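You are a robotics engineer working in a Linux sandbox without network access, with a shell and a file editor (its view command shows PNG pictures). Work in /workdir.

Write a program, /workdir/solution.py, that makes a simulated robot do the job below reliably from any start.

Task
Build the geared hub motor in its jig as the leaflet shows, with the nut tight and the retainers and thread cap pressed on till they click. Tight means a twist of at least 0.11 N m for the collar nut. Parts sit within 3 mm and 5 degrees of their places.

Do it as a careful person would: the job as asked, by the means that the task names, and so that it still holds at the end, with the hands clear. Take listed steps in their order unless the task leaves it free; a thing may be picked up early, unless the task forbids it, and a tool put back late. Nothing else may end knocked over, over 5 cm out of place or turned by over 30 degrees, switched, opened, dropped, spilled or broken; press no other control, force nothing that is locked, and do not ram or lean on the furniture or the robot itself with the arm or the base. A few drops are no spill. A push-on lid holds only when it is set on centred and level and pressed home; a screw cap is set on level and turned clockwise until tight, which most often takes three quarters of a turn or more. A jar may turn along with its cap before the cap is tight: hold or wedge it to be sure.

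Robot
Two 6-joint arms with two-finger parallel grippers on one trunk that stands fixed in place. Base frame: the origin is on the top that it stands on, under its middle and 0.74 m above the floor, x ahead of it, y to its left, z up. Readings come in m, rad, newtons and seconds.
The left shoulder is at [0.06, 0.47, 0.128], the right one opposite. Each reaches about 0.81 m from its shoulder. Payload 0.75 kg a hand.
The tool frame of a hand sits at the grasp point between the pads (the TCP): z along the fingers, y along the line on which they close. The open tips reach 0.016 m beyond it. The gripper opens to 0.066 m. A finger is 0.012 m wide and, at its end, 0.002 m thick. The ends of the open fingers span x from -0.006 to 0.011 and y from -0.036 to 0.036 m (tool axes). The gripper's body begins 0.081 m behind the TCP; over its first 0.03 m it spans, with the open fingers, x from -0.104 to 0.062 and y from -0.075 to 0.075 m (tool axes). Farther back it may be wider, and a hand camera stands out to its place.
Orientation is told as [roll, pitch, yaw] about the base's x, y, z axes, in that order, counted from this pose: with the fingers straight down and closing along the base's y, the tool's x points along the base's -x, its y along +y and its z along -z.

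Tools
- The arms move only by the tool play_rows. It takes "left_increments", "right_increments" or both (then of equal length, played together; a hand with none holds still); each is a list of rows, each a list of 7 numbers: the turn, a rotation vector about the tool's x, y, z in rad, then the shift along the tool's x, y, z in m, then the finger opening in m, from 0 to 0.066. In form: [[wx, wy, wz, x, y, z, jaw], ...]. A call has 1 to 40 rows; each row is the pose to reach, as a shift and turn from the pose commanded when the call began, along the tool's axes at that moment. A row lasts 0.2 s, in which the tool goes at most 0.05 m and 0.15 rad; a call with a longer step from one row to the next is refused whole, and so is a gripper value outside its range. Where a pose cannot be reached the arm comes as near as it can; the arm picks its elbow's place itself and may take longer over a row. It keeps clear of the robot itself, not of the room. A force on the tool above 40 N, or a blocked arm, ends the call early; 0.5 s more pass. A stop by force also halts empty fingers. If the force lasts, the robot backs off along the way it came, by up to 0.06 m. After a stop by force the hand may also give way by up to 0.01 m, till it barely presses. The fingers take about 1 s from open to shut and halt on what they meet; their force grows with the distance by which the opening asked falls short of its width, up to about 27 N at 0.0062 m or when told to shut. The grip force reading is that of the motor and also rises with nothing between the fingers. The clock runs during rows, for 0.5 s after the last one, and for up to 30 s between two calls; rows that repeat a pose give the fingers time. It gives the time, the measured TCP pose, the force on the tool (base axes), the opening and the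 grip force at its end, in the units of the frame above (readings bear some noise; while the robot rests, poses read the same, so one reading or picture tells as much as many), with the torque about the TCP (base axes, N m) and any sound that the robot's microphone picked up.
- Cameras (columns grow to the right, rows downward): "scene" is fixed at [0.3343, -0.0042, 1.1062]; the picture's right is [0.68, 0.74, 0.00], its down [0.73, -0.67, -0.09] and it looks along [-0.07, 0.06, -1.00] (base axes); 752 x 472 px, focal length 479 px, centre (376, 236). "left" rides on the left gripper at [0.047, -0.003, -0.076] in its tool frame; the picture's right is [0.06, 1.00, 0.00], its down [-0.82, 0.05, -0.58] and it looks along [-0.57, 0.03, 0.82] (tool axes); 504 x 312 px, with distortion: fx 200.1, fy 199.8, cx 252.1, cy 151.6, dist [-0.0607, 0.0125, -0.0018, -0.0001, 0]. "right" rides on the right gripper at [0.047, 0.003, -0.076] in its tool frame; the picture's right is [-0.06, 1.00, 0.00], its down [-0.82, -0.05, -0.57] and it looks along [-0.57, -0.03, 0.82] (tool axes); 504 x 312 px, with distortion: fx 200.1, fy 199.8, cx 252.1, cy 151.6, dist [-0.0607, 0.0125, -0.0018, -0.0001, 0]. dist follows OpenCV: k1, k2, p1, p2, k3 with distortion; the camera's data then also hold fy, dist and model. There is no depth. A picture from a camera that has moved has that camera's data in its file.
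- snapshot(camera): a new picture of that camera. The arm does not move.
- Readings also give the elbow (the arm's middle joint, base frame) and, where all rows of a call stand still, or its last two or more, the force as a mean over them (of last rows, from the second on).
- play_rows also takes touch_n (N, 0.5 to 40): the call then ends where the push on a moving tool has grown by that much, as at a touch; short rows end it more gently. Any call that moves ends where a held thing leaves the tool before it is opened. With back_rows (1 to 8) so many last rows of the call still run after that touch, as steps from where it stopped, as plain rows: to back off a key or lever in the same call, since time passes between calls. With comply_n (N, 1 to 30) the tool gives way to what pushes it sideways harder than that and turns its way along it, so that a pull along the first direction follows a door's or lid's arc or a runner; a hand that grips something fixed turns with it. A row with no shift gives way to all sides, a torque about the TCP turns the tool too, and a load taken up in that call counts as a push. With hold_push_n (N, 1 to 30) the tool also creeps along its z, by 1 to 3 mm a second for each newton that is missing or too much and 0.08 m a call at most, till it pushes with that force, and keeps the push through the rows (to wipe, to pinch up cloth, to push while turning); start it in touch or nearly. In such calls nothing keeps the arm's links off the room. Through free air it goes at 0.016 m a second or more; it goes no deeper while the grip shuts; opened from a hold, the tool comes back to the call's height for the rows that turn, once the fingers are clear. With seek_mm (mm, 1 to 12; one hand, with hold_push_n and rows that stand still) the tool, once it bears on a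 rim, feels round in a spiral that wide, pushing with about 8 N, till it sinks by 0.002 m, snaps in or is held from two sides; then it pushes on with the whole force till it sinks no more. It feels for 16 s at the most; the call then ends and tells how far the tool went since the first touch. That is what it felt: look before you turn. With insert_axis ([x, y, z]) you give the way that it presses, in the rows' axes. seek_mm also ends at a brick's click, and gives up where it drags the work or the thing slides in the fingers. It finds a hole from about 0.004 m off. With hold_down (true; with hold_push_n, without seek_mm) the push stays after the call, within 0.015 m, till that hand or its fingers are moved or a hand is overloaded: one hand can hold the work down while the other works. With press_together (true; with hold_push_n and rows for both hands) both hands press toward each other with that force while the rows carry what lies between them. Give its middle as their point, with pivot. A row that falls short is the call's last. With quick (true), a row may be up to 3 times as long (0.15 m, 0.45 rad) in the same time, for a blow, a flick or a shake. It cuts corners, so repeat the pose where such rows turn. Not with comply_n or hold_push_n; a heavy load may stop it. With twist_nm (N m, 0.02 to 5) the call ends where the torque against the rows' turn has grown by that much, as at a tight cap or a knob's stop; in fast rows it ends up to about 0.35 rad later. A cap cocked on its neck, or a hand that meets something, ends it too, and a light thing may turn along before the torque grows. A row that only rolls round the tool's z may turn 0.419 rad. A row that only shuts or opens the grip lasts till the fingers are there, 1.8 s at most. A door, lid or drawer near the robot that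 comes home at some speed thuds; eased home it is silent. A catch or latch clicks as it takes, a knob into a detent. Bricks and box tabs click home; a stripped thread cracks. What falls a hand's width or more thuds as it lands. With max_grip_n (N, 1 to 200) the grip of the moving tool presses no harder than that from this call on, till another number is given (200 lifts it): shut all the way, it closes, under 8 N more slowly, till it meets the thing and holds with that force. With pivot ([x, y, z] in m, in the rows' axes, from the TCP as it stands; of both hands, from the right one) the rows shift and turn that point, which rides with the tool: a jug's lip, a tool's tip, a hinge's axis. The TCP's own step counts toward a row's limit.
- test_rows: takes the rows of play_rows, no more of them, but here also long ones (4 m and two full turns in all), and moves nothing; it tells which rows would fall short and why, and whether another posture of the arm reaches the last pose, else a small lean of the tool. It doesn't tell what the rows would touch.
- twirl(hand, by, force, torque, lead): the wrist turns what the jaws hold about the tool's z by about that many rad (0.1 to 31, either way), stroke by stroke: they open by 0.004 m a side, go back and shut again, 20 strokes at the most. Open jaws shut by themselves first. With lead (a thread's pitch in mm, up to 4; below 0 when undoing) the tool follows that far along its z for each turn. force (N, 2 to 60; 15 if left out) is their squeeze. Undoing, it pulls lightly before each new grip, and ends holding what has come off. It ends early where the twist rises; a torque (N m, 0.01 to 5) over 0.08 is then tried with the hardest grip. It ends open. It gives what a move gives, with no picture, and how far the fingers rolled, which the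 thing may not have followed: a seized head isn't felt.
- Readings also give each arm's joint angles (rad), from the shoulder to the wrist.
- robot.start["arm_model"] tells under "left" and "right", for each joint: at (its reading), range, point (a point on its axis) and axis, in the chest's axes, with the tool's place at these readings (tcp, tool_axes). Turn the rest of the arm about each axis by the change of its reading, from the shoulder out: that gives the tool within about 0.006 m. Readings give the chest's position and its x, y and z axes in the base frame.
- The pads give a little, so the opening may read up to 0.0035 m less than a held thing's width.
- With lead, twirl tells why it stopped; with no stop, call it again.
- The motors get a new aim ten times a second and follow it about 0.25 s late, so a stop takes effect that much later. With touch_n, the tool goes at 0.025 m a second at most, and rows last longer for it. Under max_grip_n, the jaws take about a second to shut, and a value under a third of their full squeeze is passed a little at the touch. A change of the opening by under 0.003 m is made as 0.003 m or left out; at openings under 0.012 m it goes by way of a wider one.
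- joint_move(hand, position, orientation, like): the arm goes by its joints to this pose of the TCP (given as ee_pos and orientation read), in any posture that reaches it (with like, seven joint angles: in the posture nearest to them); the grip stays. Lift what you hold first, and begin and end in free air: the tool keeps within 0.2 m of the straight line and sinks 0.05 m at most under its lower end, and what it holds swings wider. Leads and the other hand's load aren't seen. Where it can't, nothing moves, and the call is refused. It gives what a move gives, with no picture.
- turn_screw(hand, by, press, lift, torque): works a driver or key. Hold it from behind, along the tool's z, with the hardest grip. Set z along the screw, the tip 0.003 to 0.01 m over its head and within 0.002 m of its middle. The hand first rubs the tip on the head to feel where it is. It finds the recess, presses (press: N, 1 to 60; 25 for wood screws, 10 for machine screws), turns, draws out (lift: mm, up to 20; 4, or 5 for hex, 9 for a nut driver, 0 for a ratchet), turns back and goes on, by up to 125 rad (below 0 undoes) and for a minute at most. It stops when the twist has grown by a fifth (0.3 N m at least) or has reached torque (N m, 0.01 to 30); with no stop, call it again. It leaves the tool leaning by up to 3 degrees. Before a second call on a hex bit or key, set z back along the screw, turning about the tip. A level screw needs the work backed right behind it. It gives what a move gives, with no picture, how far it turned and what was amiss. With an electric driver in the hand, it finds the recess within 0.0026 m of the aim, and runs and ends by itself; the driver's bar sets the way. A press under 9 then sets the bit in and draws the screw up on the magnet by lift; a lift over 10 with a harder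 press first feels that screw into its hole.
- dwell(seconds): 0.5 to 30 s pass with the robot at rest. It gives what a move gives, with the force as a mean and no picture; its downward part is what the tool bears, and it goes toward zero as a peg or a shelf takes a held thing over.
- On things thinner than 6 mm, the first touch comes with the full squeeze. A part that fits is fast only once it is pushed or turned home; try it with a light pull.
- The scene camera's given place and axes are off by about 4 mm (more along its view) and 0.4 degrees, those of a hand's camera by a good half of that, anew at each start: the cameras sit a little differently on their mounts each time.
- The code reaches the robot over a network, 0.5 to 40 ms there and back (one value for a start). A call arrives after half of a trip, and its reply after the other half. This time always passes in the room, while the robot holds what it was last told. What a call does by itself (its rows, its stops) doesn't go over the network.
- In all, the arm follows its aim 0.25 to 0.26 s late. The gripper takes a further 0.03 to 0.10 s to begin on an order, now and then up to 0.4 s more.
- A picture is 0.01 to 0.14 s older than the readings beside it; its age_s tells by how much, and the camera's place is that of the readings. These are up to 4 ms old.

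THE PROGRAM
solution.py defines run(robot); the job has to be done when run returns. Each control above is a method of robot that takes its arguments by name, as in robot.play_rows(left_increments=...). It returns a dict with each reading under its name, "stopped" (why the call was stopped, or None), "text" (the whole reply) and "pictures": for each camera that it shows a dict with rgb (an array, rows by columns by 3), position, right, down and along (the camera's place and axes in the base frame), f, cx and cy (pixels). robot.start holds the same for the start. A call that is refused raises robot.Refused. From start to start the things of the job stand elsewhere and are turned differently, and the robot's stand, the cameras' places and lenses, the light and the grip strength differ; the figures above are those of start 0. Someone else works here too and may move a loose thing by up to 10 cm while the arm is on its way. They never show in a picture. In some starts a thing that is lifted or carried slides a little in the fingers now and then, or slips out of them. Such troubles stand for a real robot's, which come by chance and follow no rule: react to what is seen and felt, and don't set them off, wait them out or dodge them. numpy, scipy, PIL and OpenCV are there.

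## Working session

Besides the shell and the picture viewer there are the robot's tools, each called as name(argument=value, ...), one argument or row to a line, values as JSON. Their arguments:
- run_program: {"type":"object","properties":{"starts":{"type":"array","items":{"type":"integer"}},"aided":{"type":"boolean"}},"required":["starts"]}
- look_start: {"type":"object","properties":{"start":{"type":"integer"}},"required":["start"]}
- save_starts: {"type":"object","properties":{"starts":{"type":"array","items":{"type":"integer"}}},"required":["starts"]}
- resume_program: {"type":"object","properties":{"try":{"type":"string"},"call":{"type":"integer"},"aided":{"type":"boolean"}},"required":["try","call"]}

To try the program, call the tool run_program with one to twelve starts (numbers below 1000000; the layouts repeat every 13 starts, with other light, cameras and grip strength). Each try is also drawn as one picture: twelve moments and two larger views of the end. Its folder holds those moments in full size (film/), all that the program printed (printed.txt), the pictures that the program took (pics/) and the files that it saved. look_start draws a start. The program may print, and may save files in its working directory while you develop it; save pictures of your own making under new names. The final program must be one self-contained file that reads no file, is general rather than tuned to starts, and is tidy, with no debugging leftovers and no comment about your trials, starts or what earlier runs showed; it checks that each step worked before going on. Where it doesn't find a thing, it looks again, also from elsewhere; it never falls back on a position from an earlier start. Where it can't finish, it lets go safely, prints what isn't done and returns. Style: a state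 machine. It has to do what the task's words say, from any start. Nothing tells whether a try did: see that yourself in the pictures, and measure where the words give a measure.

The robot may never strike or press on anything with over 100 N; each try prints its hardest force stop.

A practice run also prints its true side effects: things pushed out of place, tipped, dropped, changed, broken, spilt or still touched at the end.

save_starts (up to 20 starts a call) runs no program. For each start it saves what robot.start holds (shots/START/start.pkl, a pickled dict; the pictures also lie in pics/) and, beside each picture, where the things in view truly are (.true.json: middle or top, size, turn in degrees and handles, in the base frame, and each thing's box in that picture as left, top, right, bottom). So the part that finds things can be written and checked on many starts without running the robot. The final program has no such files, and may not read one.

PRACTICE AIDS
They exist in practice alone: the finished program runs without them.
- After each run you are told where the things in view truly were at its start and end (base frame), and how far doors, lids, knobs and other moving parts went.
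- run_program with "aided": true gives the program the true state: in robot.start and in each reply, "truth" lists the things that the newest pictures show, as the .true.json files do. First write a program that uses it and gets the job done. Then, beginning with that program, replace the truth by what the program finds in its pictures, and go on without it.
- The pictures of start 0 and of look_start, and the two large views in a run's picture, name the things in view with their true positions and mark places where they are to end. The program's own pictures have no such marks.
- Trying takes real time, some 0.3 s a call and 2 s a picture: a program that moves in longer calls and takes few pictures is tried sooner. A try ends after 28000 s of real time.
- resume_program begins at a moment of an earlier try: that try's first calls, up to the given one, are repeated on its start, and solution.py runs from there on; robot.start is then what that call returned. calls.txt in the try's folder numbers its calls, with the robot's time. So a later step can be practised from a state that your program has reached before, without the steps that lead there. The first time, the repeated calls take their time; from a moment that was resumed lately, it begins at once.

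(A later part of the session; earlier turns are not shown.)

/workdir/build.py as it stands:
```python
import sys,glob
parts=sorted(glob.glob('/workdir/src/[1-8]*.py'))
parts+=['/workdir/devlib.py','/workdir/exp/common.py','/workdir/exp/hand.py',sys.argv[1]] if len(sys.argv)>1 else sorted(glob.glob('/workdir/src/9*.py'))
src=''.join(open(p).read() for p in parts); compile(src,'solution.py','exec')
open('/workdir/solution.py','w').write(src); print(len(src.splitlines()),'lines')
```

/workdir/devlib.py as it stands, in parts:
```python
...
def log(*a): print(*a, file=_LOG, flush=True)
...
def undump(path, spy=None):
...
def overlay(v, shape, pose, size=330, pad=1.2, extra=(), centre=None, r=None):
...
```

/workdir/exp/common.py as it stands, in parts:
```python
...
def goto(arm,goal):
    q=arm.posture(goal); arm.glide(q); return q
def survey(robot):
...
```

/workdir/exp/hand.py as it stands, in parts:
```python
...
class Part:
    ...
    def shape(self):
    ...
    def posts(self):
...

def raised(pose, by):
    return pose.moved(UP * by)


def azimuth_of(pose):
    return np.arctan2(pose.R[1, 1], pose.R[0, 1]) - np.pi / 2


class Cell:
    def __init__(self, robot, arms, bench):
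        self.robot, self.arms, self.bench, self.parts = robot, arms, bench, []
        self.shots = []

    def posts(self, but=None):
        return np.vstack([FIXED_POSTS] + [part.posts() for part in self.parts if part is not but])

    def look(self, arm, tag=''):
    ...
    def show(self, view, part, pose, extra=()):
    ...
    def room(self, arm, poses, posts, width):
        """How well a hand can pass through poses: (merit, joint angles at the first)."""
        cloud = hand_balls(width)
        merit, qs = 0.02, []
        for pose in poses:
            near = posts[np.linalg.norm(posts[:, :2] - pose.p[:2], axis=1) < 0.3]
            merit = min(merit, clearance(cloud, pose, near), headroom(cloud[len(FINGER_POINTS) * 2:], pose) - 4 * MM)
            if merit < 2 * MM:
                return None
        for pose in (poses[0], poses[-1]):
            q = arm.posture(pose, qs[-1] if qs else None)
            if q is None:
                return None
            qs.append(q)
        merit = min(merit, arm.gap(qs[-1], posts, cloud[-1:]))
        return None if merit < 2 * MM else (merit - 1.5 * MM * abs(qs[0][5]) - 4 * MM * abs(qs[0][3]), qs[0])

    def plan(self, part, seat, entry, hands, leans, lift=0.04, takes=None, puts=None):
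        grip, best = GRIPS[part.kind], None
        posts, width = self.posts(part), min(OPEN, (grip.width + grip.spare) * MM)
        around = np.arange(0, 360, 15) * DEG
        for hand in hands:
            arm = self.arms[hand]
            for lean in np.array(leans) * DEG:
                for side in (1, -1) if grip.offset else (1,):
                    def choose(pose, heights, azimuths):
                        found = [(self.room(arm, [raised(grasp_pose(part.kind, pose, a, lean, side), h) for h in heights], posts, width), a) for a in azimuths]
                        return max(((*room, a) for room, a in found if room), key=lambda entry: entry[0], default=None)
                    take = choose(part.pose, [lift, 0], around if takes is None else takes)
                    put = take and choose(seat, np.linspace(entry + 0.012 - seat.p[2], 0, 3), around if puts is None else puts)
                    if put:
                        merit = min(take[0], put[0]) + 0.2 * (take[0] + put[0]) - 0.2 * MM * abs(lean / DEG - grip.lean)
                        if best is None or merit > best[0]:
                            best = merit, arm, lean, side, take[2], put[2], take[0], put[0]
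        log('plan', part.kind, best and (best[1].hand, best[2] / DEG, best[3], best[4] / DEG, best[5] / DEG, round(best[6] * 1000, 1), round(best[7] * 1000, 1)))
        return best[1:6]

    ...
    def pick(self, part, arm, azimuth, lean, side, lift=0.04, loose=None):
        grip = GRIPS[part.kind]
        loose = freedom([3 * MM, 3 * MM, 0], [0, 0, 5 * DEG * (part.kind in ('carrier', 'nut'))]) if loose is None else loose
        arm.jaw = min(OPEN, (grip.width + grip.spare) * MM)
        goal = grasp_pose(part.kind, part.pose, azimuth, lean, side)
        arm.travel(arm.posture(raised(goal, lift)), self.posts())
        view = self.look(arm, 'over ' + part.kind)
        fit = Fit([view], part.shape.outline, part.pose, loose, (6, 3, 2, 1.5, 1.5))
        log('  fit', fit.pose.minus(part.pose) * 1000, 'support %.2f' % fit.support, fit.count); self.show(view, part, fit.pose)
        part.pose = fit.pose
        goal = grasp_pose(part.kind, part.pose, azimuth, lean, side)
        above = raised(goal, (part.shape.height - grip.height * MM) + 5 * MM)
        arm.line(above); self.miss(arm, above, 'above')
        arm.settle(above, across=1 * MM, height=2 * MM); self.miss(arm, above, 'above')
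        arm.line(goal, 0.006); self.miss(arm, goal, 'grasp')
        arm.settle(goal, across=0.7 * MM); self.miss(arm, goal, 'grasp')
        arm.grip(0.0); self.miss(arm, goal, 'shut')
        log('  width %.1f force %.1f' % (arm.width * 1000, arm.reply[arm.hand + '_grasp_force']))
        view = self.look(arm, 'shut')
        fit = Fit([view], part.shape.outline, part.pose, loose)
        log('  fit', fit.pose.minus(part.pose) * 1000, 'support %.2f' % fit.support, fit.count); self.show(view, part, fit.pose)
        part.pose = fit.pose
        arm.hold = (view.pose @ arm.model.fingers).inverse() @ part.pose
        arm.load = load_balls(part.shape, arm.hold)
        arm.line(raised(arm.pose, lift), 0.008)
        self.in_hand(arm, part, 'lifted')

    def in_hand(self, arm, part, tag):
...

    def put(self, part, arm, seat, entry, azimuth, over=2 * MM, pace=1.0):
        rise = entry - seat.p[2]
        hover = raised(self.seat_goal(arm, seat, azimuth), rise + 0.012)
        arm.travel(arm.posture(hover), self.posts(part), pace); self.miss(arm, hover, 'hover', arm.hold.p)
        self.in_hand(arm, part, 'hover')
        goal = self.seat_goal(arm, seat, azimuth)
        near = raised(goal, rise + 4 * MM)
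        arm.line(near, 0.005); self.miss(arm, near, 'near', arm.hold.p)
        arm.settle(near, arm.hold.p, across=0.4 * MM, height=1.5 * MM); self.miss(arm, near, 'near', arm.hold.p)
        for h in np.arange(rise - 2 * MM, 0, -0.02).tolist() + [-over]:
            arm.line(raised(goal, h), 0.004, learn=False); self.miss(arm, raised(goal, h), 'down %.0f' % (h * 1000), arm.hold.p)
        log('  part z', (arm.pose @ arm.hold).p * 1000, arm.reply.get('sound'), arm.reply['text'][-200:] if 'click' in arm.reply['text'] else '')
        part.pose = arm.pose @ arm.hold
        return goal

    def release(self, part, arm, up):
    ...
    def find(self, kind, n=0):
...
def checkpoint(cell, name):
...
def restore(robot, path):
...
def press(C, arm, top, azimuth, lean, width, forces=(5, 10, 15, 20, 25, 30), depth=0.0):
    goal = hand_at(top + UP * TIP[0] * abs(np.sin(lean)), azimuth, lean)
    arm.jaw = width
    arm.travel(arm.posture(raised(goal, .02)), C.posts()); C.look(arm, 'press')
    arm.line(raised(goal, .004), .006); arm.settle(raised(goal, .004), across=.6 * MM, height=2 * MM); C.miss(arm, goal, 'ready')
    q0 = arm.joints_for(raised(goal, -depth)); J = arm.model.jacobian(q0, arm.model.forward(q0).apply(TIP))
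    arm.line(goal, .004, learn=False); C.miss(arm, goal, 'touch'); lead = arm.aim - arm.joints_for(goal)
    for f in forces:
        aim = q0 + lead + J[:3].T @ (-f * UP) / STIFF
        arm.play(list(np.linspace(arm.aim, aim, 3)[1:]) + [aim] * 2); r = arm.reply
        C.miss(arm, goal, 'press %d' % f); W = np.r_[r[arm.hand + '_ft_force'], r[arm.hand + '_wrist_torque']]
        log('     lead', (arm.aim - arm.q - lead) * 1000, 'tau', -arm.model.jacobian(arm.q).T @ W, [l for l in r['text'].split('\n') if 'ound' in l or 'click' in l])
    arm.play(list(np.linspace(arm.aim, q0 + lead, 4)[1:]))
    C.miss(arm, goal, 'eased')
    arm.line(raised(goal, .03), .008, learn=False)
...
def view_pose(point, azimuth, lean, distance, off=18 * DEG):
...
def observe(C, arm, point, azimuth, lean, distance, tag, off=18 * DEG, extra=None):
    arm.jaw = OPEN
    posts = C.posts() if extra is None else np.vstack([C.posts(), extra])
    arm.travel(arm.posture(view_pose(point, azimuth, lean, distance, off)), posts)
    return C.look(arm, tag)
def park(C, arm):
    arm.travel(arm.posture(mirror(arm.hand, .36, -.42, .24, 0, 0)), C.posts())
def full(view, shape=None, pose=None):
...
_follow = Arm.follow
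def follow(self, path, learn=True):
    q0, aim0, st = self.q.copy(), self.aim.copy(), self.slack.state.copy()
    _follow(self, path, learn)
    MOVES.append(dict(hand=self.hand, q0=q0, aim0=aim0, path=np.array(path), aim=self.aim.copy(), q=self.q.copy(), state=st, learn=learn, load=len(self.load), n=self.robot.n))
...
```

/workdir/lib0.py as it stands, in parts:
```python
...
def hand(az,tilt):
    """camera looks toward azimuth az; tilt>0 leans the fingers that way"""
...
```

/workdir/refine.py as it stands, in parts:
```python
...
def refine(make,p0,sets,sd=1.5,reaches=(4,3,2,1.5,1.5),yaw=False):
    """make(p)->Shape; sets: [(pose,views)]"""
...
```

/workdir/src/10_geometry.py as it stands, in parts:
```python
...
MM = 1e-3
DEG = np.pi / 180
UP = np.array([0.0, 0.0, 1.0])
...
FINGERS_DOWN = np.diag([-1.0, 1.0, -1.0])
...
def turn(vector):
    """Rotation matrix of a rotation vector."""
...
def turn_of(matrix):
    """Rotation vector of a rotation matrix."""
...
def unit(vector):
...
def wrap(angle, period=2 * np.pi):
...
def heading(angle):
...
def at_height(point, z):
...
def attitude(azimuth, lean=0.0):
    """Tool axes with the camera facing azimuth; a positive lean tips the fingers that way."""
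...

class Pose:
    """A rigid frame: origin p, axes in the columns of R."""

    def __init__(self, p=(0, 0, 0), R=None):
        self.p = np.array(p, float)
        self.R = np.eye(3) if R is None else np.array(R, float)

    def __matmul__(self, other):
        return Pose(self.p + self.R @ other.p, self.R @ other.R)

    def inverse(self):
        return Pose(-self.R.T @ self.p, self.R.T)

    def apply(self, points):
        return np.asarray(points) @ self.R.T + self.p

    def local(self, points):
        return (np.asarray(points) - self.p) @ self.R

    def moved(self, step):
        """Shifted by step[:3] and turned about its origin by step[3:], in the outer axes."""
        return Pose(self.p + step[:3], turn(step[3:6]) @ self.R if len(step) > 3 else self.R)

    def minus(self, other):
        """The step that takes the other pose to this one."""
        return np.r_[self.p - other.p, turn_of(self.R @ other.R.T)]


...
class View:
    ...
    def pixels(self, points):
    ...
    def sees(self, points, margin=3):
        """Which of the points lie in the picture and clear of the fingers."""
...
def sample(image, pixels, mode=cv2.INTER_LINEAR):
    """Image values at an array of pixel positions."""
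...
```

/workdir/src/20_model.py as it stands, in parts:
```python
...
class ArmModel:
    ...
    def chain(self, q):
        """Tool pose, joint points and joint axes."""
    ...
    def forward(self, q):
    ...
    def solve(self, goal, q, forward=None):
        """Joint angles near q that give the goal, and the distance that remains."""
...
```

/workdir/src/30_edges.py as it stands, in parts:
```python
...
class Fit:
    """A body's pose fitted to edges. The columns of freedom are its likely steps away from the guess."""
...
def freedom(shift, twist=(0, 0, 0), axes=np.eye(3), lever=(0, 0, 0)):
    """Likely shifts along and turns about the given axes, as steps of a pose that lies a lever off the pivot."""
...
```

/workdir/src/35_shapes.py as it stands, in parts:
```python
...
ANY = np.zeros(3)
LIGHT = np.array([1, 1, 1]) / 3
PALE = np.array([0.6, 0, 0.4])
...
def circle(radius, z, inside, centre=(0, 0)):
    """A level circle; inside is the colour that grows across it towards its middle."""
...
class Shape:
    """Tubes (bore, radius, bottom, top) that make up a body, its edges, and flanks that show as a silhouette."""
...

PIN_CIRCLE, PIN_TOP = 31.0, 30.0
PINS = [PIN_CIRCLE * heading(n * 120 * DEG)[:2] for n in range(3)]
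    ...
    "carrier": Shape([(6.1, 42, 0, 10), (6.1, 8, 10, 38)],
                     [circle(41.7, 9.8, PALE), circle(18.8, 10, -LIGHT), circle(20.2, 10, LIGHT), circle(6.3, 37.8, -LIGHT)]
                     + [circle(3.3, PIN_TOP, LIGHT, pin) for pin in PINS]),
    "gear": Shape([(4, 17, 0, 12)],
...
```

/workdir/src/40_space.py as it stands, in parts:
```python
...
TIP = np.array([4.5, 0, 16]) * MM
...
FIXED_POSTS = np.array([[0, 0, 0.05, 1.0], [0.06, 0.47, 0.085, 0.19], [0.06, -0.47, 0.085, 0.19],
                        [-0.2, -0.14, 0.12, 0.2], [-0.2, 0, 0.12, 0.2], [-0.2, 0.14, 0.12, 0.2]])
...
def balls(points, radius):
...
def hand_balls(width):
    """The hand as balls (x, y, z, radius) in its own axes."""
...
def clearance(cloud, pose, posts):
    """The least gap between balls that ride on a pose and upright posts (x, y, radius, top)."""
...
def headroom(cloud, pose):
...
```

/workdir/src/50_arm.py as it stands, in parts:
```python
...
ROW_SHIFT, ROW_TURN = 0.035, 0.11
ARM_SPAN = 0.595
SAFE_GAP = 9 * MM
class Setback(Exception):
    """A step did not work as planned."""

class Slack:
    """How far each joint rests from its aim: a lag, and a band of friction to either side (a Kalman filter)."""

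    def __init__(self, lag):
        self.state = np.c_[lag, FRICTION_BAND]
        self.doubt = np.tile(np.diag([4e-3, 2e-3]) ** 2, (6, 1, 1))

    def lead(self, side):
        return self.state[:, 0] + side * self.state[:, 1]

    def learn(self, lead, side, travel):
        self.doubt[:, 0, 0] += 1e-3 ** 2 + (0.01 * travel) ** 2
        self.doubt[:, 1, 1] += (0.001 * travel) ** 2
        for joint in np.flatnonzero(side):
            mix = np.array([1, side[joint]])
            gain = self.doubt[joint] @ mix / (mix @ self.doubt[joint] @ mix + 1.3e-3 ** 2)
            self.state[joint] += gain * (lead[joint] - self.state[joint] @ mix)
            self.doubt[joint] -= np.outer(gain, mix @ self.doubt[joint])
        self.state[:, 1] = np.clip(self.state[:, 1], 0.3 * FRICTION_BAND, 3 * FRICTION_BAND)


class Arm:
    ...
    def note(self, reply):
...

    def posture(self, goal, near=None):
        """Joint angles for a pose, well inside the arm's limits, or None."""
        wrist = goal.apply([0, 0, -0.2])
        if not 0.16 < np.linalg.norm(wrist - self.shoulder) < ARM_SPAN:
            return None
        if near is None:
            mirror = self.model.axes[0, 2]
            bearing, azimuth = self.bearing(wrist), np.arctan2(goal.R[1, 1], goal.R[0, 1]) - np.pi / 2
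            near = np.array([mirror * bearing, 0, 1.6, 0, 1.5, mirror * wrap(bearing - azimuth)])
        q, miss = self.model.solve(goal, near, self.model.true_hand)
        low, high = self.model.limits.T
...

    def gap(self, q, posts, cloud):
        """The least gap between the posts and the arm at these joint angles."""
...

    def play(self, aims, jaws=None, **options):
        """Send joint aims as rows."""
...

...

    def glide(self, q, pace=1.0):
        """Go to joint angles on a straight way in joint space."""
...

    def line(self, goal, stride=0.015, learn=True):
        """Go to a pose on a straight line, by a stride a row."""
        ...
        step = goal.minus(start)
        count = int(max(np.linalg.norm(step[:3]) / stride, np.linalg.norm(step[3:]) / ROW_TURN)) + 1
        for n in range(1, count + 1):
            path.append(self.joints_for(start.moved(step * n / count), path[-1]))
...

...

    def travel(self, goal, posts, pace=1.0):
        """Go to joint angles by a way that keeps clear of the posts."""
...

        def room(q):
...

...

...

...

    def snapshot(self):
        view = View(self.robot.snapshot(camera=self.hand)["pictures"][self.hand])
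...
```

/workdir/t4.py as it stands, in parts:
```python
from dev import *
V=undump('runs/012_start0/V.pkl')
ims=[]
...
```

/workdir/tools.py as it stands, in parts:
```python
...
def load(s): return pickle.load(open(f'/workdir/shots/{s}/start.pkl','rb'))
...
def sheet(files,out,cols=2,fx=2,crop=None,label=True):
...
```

View /workdir/runs/016_start0/tiles.png

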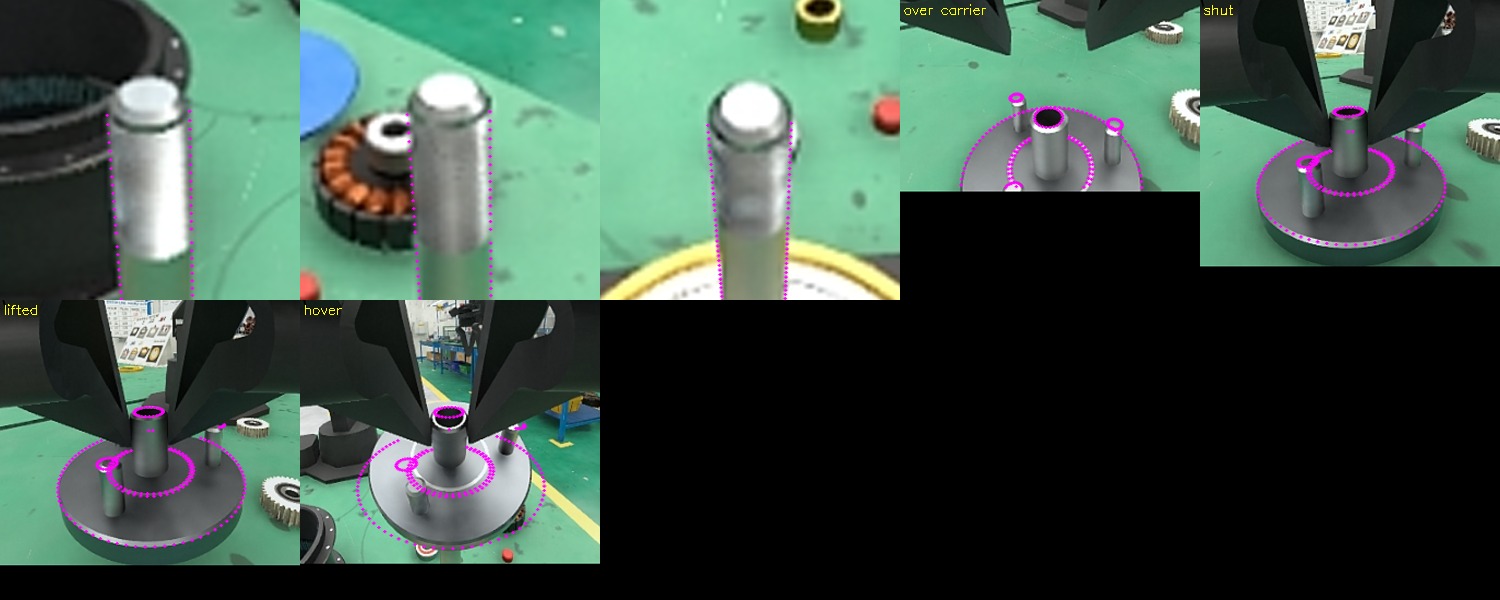

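```bash
cd /workdir
python - <<'EOF'
s=open('src/50_arm.py').read()
a=s.index('    def play(self'); b=s.index('    def follow(self')
s=s[:a]+'''    def play(self, aims, **options):
        """Send joint aims as rows."""
        rows = [self.aim]
        for aim in aims:
            count = int(strides(self.model.forward(rows[-1]), self.model.forward(aim), 0.046, 0.14)) + 1
            rows += list(np.linspace(rows[-1], aim, count + 1)[1:])
        for first in range(1, len(rows), 40):
            origin, chunk = self.model.forward(self.aim).inverse(), rows[first:first + 40]
            steps = [origin @ self.model.forward(aim) for aim in chunk]
            increments = [[*turn_of(step.R).tolist(), *step.p.tolist(), float(self.jaw)] for step in steps]
            self.note(self.robot.play_rows(**{self.hand + "_increments": increments}, **options))
            self.aim = chunk[-1]
            if self.reply["stopped"]:
                self.aim = self.q + self.slack.lead(0)
                raise Setback(f"the {self.hand} arm was stopped: {self.reply['stopped']}")

'''+s[b:]
a=s.index('    def glide(self'); b=s.index('    def line(self')
s=s[:a]+s[b:]
s=s.replace('''        count = int(max(np.linalg.norm(step[:3]) / stride, np.linalg.norm(step[3:]) / ROW_TURN)) + 1
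''','''        count = int(strides(start, goal, stride, ROW_TURN)) + 1
''')
a=s.index('    def travel(self'); b=s.index('    def snapshot(self')
s=s[:a]+'''    def stance(self, pose):
        """A pose as the fingertips' bearing, distance and height, and the hand's twist, roll and lean."""
        tip = pose.apply(TIP)
        azimuth, roll, pitch = Rotation.from_matrix(pose.R @ FINGERS_DOWN).as_euler("ZXY")
        bearing = self.bearing(tip)
        return np.array([bearing, np.linalg.norm((tip - self.shoulder)[:2]), tip[2], wrap(azimuth - bearing), roll, -pitch])

    def pose_at(self, stance):
        bearing, distance, z, twist, roll, lean = stance
        R = turn(UP * (bearing + twist)) @ turn([roll, 0, 0]) @ attitude(0, lean)
        return Pose(at_height(self.shoulder + distance * heading(bearing), z) - R @ TIP, R)

    def travel(self, goal, posts, pace=1.0):
        """Go to a pose by a way that keeps clear of the posts and keeps a held part upright."""
        cloud = np.vstack([hand_balls(max(self.width, self.jaw)), self.load])

        def room(stance):
            pose = self.pose_at(stance)
            return min(clearance(cloud, pose, posts), headroom(cloud, pose))

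        def length(a, b):
            return np.linalg.norm((b - a) * [0.5, 1, 1, 0.15, 0.15, 0.15]) + 0.15 * abs((b - a)[[0, 3]].sum())

        def free(a, b):
            knots = np.linspace(a, b, int(length(a, b) / 0.012) + 3)[1:-1]
            return all(room(knot) > least for knot in knots[np.argsort(np.arange(len(knots)) % 5, kind="stable")])

        start, end = self.stance(self.pose), self.stance(goal)
        least = min(SAFE_GAP, room(start) - 1 * MM, room(end) - 1 * MM)
        for stops in detours(start, end):
            legs = list(zip([start, *stops], [*stops, end]))
            if all(room(stop) > least for stop in stops) and all(free(a, b) for a, b in legs):
                path = [self.q]
                for a, b in legs:
                    eased = (1 - np.cos(np.linspace(0, np.pi, int(length(a, b) / ROW_SHIFT / pace) + 4)[1:])) / 2
                    for share in eased:
                        q = self.posture(self.pose_at(a + share * (b - a)), path[-1], slack=0.5) if path else None
                        path = path + [q] if q is not None and self.link_gap(q, posts) > 0 else []
                if path:
                    return self.follow(path[1:] + path[-1:])
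        raise Setback(f"no free way for the {self.hand} arm")

    def grip(self, jaw, **options):
        self.jaw = jaw
        self.play([self.aim] * 2, **options)

'''+s[b:]
a=s.index('    def posture(self'); b=s.index('    def play(self')
s=s[:a]+'''    def posture(self, goal, near=None, slack=1.0):
        """Joint angles for a pose that keep some slack to the arm's limits, or None."""
        wrist = goal.apply([0, 0, -0.2])
        if not 0.16 < np.linalg.norm(wrist - self.shoulder) < ARM_SPAN - slack * 0.011:
            return None
        if near is None:
            mirror, bearing = self.model.axes[0, 2], self.bearing(wrist)
            near = np.array([mirror * bearing, 0, 1.6, 0, 1.5, mirror * wrap(bearing - azimuth_of(goal))])
        q, miss = self.model.solve(goal, near, self.model.true_hand)
        low, high = self.model.limits.T
        inside = (q > low + slack * 0.08).all() and (q < high - slack * 0.08).all() and q[4] > slack * 0.4
        return q if miss < 1e-4 and inside else None

    def link_gap(self, q, posts):
        """The least gap between the posts and the arm's links."""
        joints = self.model.chain(q)[1]
        links = np.vstack([np.linspace(joints[2], joints[4], 9), np.linspace(joints[1], joints[2], 9)[4:]])
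        return clearance(balls(links, 0.036), Pose(), posts)

'''+s[b:]
s=s.replace('ARM_SPAN = 0.595','ARM_SPAN = 0.606')
s=s.replace('''class Slack:''','''def strides(a, b, shift, twist):
    """How many steps of a given shift and turn lie between two poses."""
    step = b.minus(a)
    return max(np.linalg.norm(step[:3]) / shift, np.linalg.norm(step[3:]) / twist)


def detours(start, end):
    """Ever wider lists of stops between two stances."""
    yield []
    for lift in np.arange(0, 0.12, 0.02):
        top = max(start[2], end[2]) + lift
        yield [np.r_[stance[:2], top, stance[3:]] for stance in (start, end) if stance[2] < top]
    chance = np.random.default_rng(0)
    for spread in np.linspace(0.02, 0.2, 300):
        shares = np.sort(np.clip(chance.uniform(-0.3, 1.3, 1 + (chance.random() < 5 * spread)), 0, 1))
        stops = [start + np.clip(share + chance.normal(0, [0, 0, 0.3, 0.4, 0, 0.3]), 0, 1) * (end - start) for share in shares]
        yield [stop + np.r_[chance.normal(0, [spread, spread / 2]), chance.uniform(0, spread), 0, 0, 0] for stop in stops]


class Slack:''')
open('src/50_arm.py','w').write(s)

s=open('src/10_geometry.py').read()
s=s.replace('''class Pose:''','''def azimuth_of(pose):
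    return np.arctan2(pose.R[1, 1], pose.R[0, 1]) - np.pi / 2


def raised(pose, by):
    return pose.moved(UP * by)


class Pose:''')
open('src/10_geometry.py','w').write(s)

s=open('exp/hand.py').read()
a=s.index('def raised'); b=s.index('class Cell')
s=s[:a]+s[b:]
s=s.replace('arm.travel(arm.posture(raised(goal, lift)),','arm.travel(raised(goal, lift),').replace('arm.travel(arm.posture(hover),','arm.travel(hover,')
s=s.replace('arm.travel(arm.posture(raised(goal, .02)),','arm.travel(raised(goal, .02),').replace('arm.travel(arm.posture(view_pose(point, azimuth, lean, distance, off)),','arm.travel(view_pose(point, azimuth, lean, distance, off),').replace('arm.travel(arm.posture(mirror(arm.hand, .36, -.42, .24, 0, 0)),','arm.travel(mirror(arm.hand, .36, -.42, .24, 0, 0),')
s=s.replace('arm.gap(qs[-1], posts, cloud[-1:])','arm.link_gap(qs[-1], posts)')
s=s.replace("across=0.4 * MM, height=1.5 * MM)","across=0.7 * MM, height=2 * MM)")
s=s.replace('''        for h in np.arange(rise - 2 * MM, 0, -0.02).tolist() + [-over]:
            arm.line(raised(goal, h), 0.004, learn=False); self.miss(arm, raised(goal, h), 'down %.0f' % (h * 1000), arm.hold.p)
''','''        for h in np.arange(rise - 6 * MM, 0, -0.02).tolist() + [-over]:
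            arm.line(raised(goal, h), 0.004, learn=False); self.miss(arm, raised(goal, h), 'down %.0f' % (h * 1000), arm.hold.p)
            if h > 0 and (arm.pose @ arm.hold).p[2] - seat.p[2] - h > 9 * MM:
                self.in_hand(arm, part, 'blocked'); raise Setback('blocked')
''')
s=s.replace("def put(self, part, arm, seat, entry, azimuth, over=2 * MM, pace=1.0)","def put(self, part, arm, seat, entry, azimuth, over=2 * MM, pace=0.7)")
s=s.replace("merit = min(take[0], put[0]) + 0.2","merit = min(take[0], put[0]) + 0.2")
open('exp/hand.py','w').write(s)
s=open('exp/common.py').read()
s=s.replace("q=arm.posture(goal); arm.glide(q); return q","arm.travel(goal,FIXED_POSTS); return arm.posture(goal)")
open('exp/common.py','w').write(s)
EOF
cat > t5.py <<'EOF'
from refine import *
S=[s for s in undump('runs/016_start0/shots.pkl')][:2]
PV=pickle.load(open('v/pv3.pkl','rb')) if 0 else None
def make(p):
    pins=[p[0]*heading(n*120*DEG)[:2] for n in range(3)]
    return Shape([(6.1,42,0,10),(6.1,8,10,38)],[circle(p[3],p[4],ANY),circle(p[5],p[6],-LIGHT),circle(p[7],p[8],ANY)]+[circle(p[1],p[2],LIGHT,pin) for pin in pins])
P=Pose(S[1][2].p,turn(UP*31*DEG))
p,poses,sup=refine(make,[31,3.2,29,41.8,9.6,6.5,37.8,42,0.2],[(P,[s[0] for s in S])],yaw=True)
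print(p,poses[0].p,np.arctan2(poses[0].R[1,0],poses[0].R[0,0])/DEG,sup)
sheet([overlay(s[0],make(p),poses[0],700,1.05) for s in S],'v/b.png',2,1)
EOF
rm -f v/b.png; python t5.py
```

```text
[29.99  3.69 27.95 41.91  9.43  6.1  38.01 41.79  1.22] [ 0.29 -0.28  0.  ] 30.60116798571834 0.7336779831274307
```

View /workdir/v/b.png

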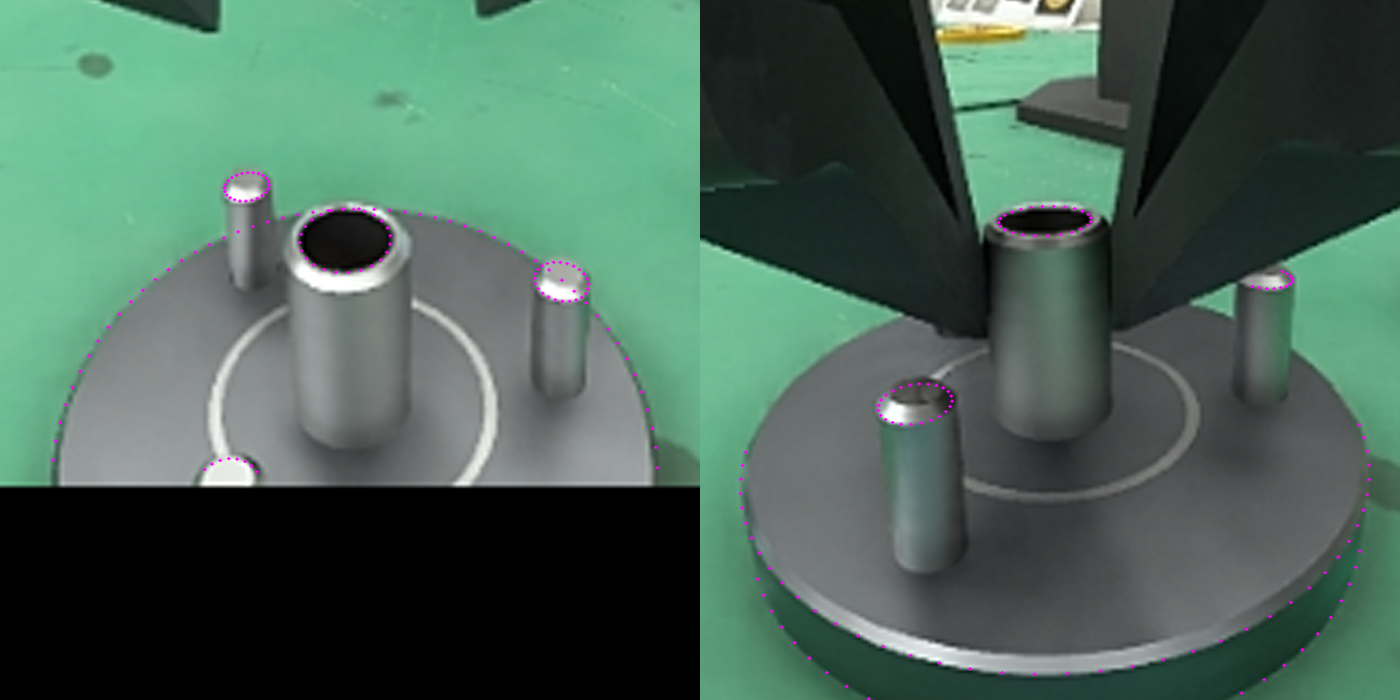

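```bash
cd /workdir; python - <<'EOF'
s=open('src/35_shapes.py').read()
s=s.replace('PIN_CIRCLE, PIN_TOP = 31.0, 30.0','PIN_CIRCLE, PIN_TOP = 30.0, 29.0')
s=s.replace('''[circle(41.7, 9.8, PALE), circle(18.8, 10, -LIGHT), circle(20.2, 10, LIGHT), circle(6.3, 37.8, -LIGHT)]
                     + [circle(3.3, PIN_TOP, LIGHT, pin) for pin in PINS]),''','''[circle(41.9, 9.4, ANY), circle(18.8, 10, -LIGHT), circle(20.2, 10, LIGHT), circle(6.1, 38, -LIGHT)]
                     + [circle(3.7, PIN_TOP - 1, LIGHT, pin) for pin in PINS],
                     [(3.8, 13, 26, ANY, *pin) for pin in PINS]),''')
open('src/35_shapes.py','w').write(s)
s=open('exp/hand.py').read()
s=s.replace("arm.travel(raised(goal, lift), self.posts())","arm.travel(raised(goal, lift).moved(-lift * at_height(goal.R[:, 2], 0)), self.posts())")
s=s.replace("[0, 0, 5 * DEG * (part.kind","[0, 0, 2 * DEG * (part.kind")
open('exp/hand.py','w').write(s)
EOF
cat > exp/e9.py <<'EOF'
@guarded
def run(robot,box):
    C=restore(robot,'/workdir/runs/016_start0/ck_axle_seen.pkl'); box.append(C); arm=C.arms['right']; L=C.arms['left']
    ax=[p for p in C.parts if p.kind=='axle'][0]; top=ax.pose.apply([0,0,.186])
    p=C.find('carrier'); seat=Pose(at_height(top,.063))
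    arm,lean,side,a1,a2=C.plan(p,seat,.198,['right'],[30,35,40,45,50,-45,-50])
    C.pick(p,arm,a1,lean,side,lift=.05)
    C.put(p,arm,seat,.198,a2,over=4*MM); C.release(p,arm,.13); p.fitted=True
    car=p; car.pose=Pose(at_height(top,.063),car.pose.R)
    V=[observe(C,arm,at_height(top,.08),a*DEG,15*DEG,.16,'carrier',10*DEG) for a in (120,50)]
    fit=Fit(V,car.shape.outline,car.pose,freedom([1*MM]*3,[.5*DEG,.5*DEG,3*DEG]),(6,3,2,1.5,1.5)); log('carrier',fit.pose.p*1000,turn_of(fit.pose.R)/DEG,fit.support); car.pose=fit.pose
    for v in V: C.show(v,car,car.pose)
    checkpoint(C,'carrier')
    for pin in PINS:
        p=C.find('gear'); seat=Pose(car.pose.apply(np.r_[pin,10]*MM))
        arm,lean,side,a1,a2=C.plan(p,seat,.092,['right'],[-20,-10,0,10,20,30])
        C.pick(p,arm,a1,lean,side); C.put(p,arm,seat,.092,a2,over=3*MM); C.release(p,arm,.035); p.fitted=True
    checkpoint(C,'gears')
EOF
python build.py exp/e9.py
```

```text
1201 lines
```

resume_program(
  try="016_start0",
  call=150,
)

```text
start 0: the program ran to its end; ended at 306 s after 71 calls; force stops 0; side effects: none; picture: runs/017_start0/film.png
truly, at the start (base frame, m): drive cover middle [0.31, -0.119, 0.009], turned 90.0 degrees; sealed bearing middle [0.157, -0.111, 0.005], turned 121.0 degrees; long axle middle [0.065, -0.235, 0.101], turned 90.0 degrees; planet carrier middle [0.295, -0.278, 0.019], turned 61.0 degrees; planet gear middle [0.158, -0.186, 0.006], turned 77.0 degrees; planet gear middle [0.198, -0.254, 0.006], turned 71.0 degrees; planet gear middle [0.101, -0.345, 0.006], turned 58.0 degrees; rotor bell middle [0.065, -0.15, 0.034], turned 90.0 degrees; small stator middle [0.3, 0.19, 0.019], turned 85.0 degrees; hub shell middle [0.013, 0.153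, 0.046], turned 70.0 degrees; top cover middle [0.309, 0.307, 0.008], turned 93.0 degrees; sealed bearing middle [0.178, 0.17, 0.005], turned 122.0 degrees; dust seal middle [0.206, 0.344, 0.005], turned 107.0 degrees; brass spacer middle [0.208, 0.233, 0.007], turned 60.0 degrees; thick washer middle [0.2, 0.425, 0.016], turned 90.0 degrees; gear retainer middle [0.272, 0.124, 0.005], turned 80.0 degrees
truly, at the end (base frame, m): drive cover middle [0.17, 0.041, 0.049], turned 105.0 degrees; sealed bearing middle [0.17, 0.04, 0.055], turned 151.0 degrees; long axle middle [0.17, 0.04, 0.105], turned 88.0 degrees; planet carrier middle [0.17, 0.04, 0.082], turned -101.0 degrees; planet gear middle [0.15, 0.018, 0.079], turned 30.0 degrees; planet gear middle [0.199, 0.035, 0.079], turned 147.0 degrees; planet gear middle [0.101, -0.345, 0.006], turned 58.0 degrees; rotor bell middle [0.065, -0.15, 0.034], turned 90.0 degrees; small stator middle [0.3, 0.19, 0.019], turned 85.0 degrees; hub shell middle [0.013, 0.153, 0.046], turned 70.0 degrees; top cover middle [0.309, 0.307, 0.008], turned 93.0 degrees; sealed bearing middle [0.178, 0.17, 0.005], turned 122.0 degrees; dust seal middle [0.206, 0.344, 0.005], turned 107.0 degrees; brass spacer middle [0.208, 0.233, 0.007], turned 60.0 degrees; thick washer middle [0.2, 0.425, 0.016], turned 90.0 degrees; gear retainer middle [0.272, 0.124, 0.005], turned 80.0 degrees
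checkpoint carrier call 180
Traceback (most recent call last):
  File "solution.py", line 1132, in run
    try: body(robot, box)
         ~~~~^^^^^^^^^^^^
  File "solution.py", line 1199, in run
    arm,lean,side,a1,a2=C.plan(p,seat,.092,['right'],[-20,-10,0,10,20,30])
                        ~~~~~~^^^^^^^^^^^^^^^^^^^^^^^^^^^^^^^^^^^^^^^^^^^^
  File "solution.py", line 1037, in plan
    return best[1:6]
           ~~~~^^^^^
TypeError: 'NoneType' object is not subscriptable

calls 221
```

```bash
cd /workdir; grep -v "look\|^  File\|^    " runs/017_start0/log.txt | cut -c1-150
```

```text
plan carrier ('right', np.float64(35.0), 1, np.float64(239.99999999999997), np.float64(75.0), np.float64(15.1), np.float64(8.8))
  fit [ 1.14 -0.08  0.    0.    0.   -3.72] support 0.67 311
  at above miss [-0.43  0.34 -1.06] deg [-0.27  0.31 -0.01] call 154 F [ 3.1  4.  -1. ]
  at above miss [-0.43  0.34 -1.06] deg [-0.27  0.31 -0.01] call 154 F [ 3.1  4.  -1. ]
  at grasp miss [ 0.17  0.36 -0.94] deg [-0.2   0.04 -0.19] call 155 F [-0.2  0.9  0.4]
  at grasp miss [ 0.17  0.36 -0.94] deg [-0.2   0.04 -0.19] call 155 F [-0.2  0.9  0.4]
  at shut miss [ 0.51  0.58 -1.25] deg [-0.15 -0.1  -0.12] call 156 F [ 1.3 -0.1  2.7]
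  width 16.7 force 26.9
  fit [ 0.53 -0.18  0.    0.    0.    6.88] support 0.54 201
  in hand [-0.06  0.05  0.06] [ 0.01 -0.82  0.3 ] support 0.68 206 width 16.7
  at hover miss [ 0.27 -6.51 -5.3 ] deg [-1.13  0.24 -0.01] call 161 F [-1.6 -3.  -4.5]
  in hand [1.01 0.02 0.65] [-1.5   2.56 -1.53] support 0.38 208 width 16.7
  at near miss [ 0.72  2.05 -2.78] deg [-0.22  0.01  0.09] call 163 F [ 0.9  5.5 -3.1]
  at near miss [0.4  0.14 0.1 ] deg [-0.1  -0.45 -0.05] call 165 F [-0.1  0.7 -5.2]
  at down 129 miss [ 1.1  -0.1  -1.13] deg [-0.1  -0.45  0.11] call 166 F [-0.9 -0.3 -2.4]
  at down 109 miss [ 1.33  0.52 -0.55] deg [ 0.1   0.08 -0.44] call 167 F [-0.8  0.5 -2. ]
  at down 89 miss [0.93 1.35 0.54] deg [-0.15 -0.65  0.18] call 168 F [ 0.7  0.  -2.4]
  at down 69 miss [ 0.58  0.27 -0.73] deg [ 0.04 -0.12 -0.02] call 169 F [-0.6  0.5 -1.4]
  at down 49 miss [ 1.35  1.   -0.85] deg [ 0.1  -0.35  0.05] call 170 F [ 0.4  0.5 -2.4]
  at down 29 miss [ 1.38  0.88 -0.4 ] deg [ 0.23 -0.26  0.18] call 171 F [ 0.3 -0.1 -2.1]
  at down 9 miss [ 1.25  1.35 -0.16] deg [ 0.1 -0.3 -0. ] call 172 F [ 0.8  0.2 -0.8]
  at down -4 miss [0.97 2.49 4.98] deg [ 0.67 -0.2  -0.2 ] call 173 F [-0.8 -4.9  6.2]
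  part z [168.4   41.18  63.98] None 
  lies at [168.4   41.18  63.98] tilt [-0.2  -0.67] support 0.00 0
carrier [167.82  39.49  63.04] [   0.26    0.52 -130.2 ] 0.6258190806609125
checkpoint carrier call 180
plan gear ('right', np.float64(20.0), 1, np.float64(119.99999999999999), np.float64(75.0), np.float64(16.2), np.float64(2.6))
  fit [ 1.45 -1.04  0.    0.    0.    0.  ] support 0.51 144
  at above miss [ 0.51 -0.68 -5.97] deg [-0.63  0.07  0.03] call 183 F [ 0.3 -0.3  1.8]
  at above miss [-0.2   0.19 -0.95] deg [-0.02  0.16 -0.39] call 184 F [-0.8 -0.7 -2.7]
  at grasp miss [-0.73  0.82  1.82] deg [0.04 0.35 0.14] call 185 F [0.9 0.4 1.4]
  at grasp miss [ 0.39 -0.07  0.13] deg [-0.02 -0.11  0.41] call 186 F [0.5 0.8 2.7]
  at shut miss [ 0.51 -0.3  -0.07] deg [-0.12 -0.17  0.46] call 187 F [-0.6  0.4  2.4]
  width 33.8 force 26.7
  fit [ 0.14 -0.03  0.    0.    0.    0.  ] support 0.58 129
  in hand [-0.09  0.01  0.15] [-0.1  -1.02  0.03] support 0.59 129 width 33.8
  at hover miss [ 0.24 -0.13 -0.31] deg [-0.15 -0.12 -0.89] call 191 F [-1.  -4.6 -0.4]
  in hand [-0.09  0.    0.08] [-0.07 -0.21  0.02] support 0.60 129 width 33.8
  at near miss [-0.3  -1.98 -2.84] deg [-0.64  0.2   0.14] call 193 F [ 0.1 -0.5  1.5]
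  at near miss [ 0.51  0.4  -0.9 ] deg [-0.21 -0.2   0.22] call 195 F [0.5 3.4 0.4]
  at down 13 miss [ 0.23 -0.55  0.39] deg [ 0.11 -0.1  -0.2 ] call 196 F [0.  0.8 1.4]
  at down -3 miss [ 0.16 -0.26  2.79] deg [ 0.26  0.04 -0.1 ] call 197 F [-1.1 -3.8 13.8]
  part z [148.61  16.23  72.65] None 
  lies at [148.46  16.12  74.45] tilt [-0.97 -1.55] support 0.61 144
plan gear ('right', np.float64(20.0), 1, np.float64(45.0), np.float64(119.99999999999999), np.float64(18.7), np.float64(0.2))
  fit [ 0.84 -0.27  0.    0.    0.    0.  ] support 0.51 144
  at above miss [ 0.64  1.96 -1.4 ] deg [-0.31 -0.    0.05] call 203 F [-1.1 -2.5  0.3]
  at above miss [ 0.05  0.15 -1.91] deg [-0.63  0.16 -0.39] call 204 F [ 0.5  0.  -1.6]
  at grasp miss [ 0.01 -0.75 -0.02] deg [-0.3   0.04 -0.07] call 205 F [0.4 0.8 1.7]
  at grasp miss [-0.38 -0.03 -0.24] deg [-0.15  0.27 -0.09] call 209 F [-0.3  0.4 -0.6]
  at shut miss [1.03 1.43 0.4 ] deg [ 0.27 -0.14 -0.66] call 210 F [ 1.3  0.4 -0.4]
  width 34.4 force 27.6
  fit [0.64 0.78 0.   0.   0.   0.  ] support 0.57 132
  in hand [-0.09  0.01  0.06] [-0.09 -0.75  0.03] support 0.58 132 width 34.4
  at hover miss [-1.79 -1.47  0.37] deg [-0.53  0.24  0.18] call 214 F [-1.9 -4.3 -1.9]
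  in hand [-0.02 -0.    0.04] [-0.   -0.11 -0.  ] support 0.59 132 width 34.4
  at near miss [-0.2   0.38 -0.76] deg [ 0.15 -0.1   0.1 ] call 216 F [-0.2 -0.3  1.5]
  at near miss [-0.2   0.38 -0.76] deg [ 0.15 -0.1   0.1 ] call 216 F [-0.2 -0.3  1.5]
  at down 13 miss [0.1  0.11 0.94] deg [ 0.2  -0.19  0.09] call 217 F [-0.1  1.   0.9]
  at down -3 miss [ 0.02 -0.2   3.01] deg [0.4  0.06 0.  ] call 218 F [ 0.3 -0.5  7.8]
  part z [197.36  33.89  73.01] None 
  lies at [196.98  33.78  73.35] tilt [-0.12 -1.58] support 0.54 144
plan gear None
Traceback (most recent call last):
TypeError: 'NoneType' object is not subscriptable
```

View /workdir/runs/017_start0/tiles.png

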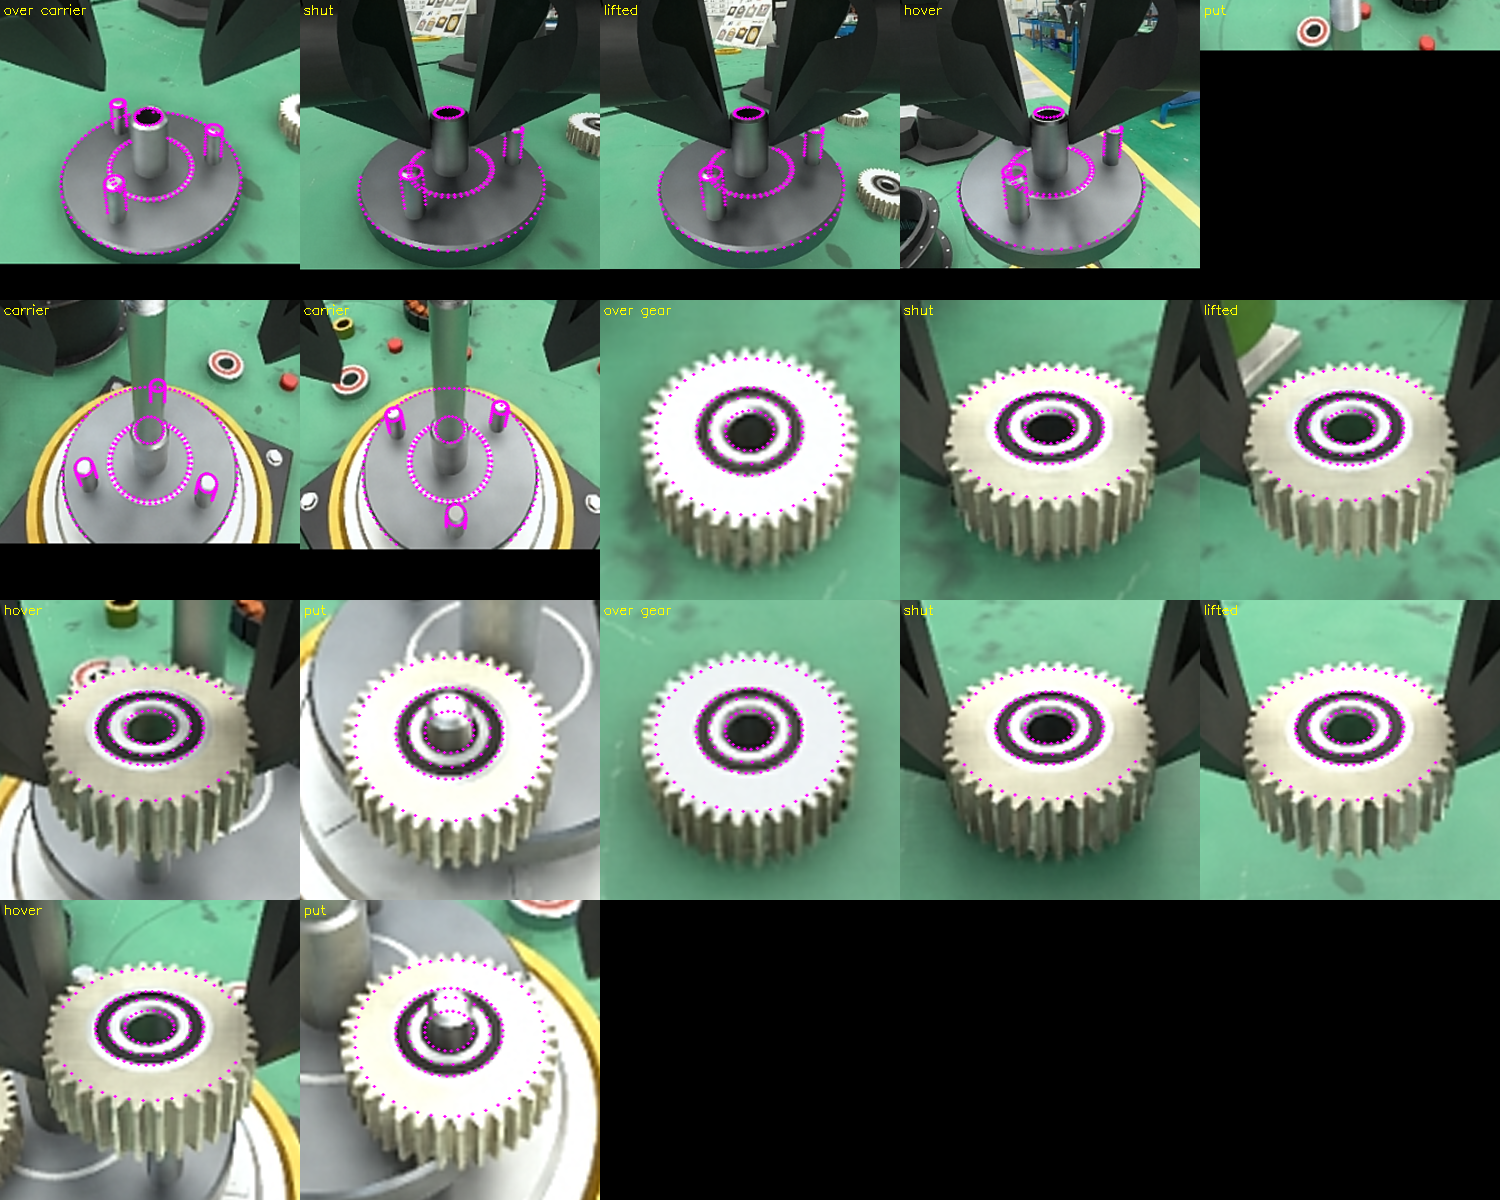

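```bash
cd /workdir
cat > t6.py <<'EOF'
from dev import *
exec(open('exp/common.py').read()); exec(open('exp/hand.py').read())
C,_=undump('runs/017_start0/ck_carrier.pkl')
V=C.bench.views
ims=[]
for v in V:
    c=np.array([0,0,0.]); 
    if not v.sees(np.array([[0,0,.05]]))[0]: continue
    d=unit(at_height(v.pose.p-c,0)); s=np.cross(UP,d)
    u=np.arange(-70,70,.5)*MM; z=np.arange(330,-20,-.5)*MM
    P=c+u[None,:,None]*s+z[:,None,None]*UP
    im=sample(v.rgb,v.pixels(P),cv2.INTER_CUBIC)[...,::-1].copy()
    for k in range(0,330,20): cv2.putText(im,str(k),(2,int((330-k)*2)+4),0,.35,(255,0,255))
    for k in (-50,-25,25,50): im[::8,int((k+70)*2)]=(255,0,255)
    ims.append(im)
for v in undump('runs/012_start0/V.pkl'):
    d=unit(at_height(v.pose.p-c,0)); s=np.cross(UP,d); P=c+u[None,:,None]*s+z[:,None,None]*UP
    im=sample(v.rgb,v.pixels(P),cv2.INTER_CUBIC)[...,::-1].copy()
    for k in (-50,-25,25,50): im[::8,int((k+70)*2)]=(255,0,255)
    ims.append(im)
sheet(ims[:3]+ims[-4:-1],'v/b.png',6,1)
EOF
rm -f v/b.png; python t6.py
```

```text
Traceback (most recent call last):
  File "/workdir/t6.py", line 3, in <module>
    C,_=undump('runs/017_start0/ck_carrier.pkl')
        ~~~~~~^^^^^^^^^^^^^^^^^^^^^^^^^^^^^^^^^^
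  File "<string>", line 30, in undump
  File "<string>", line 28, in <lambda>
KeyError: 'Cell'
```

View /workdir/v/b.png

```text
The path /workdir/v/b.png does not exist. Please provide a valid path.
```

```bash
cd /workdir; cat >> dev.py <<'EOF'
for f in ('exp/common.py','exp/hand.py'): exec(compile(open('/workdir/'+f).read(),f,'exec'))
EOF
sed -i '2d' t6.py; python t6.py
```

```text
(no output)
```

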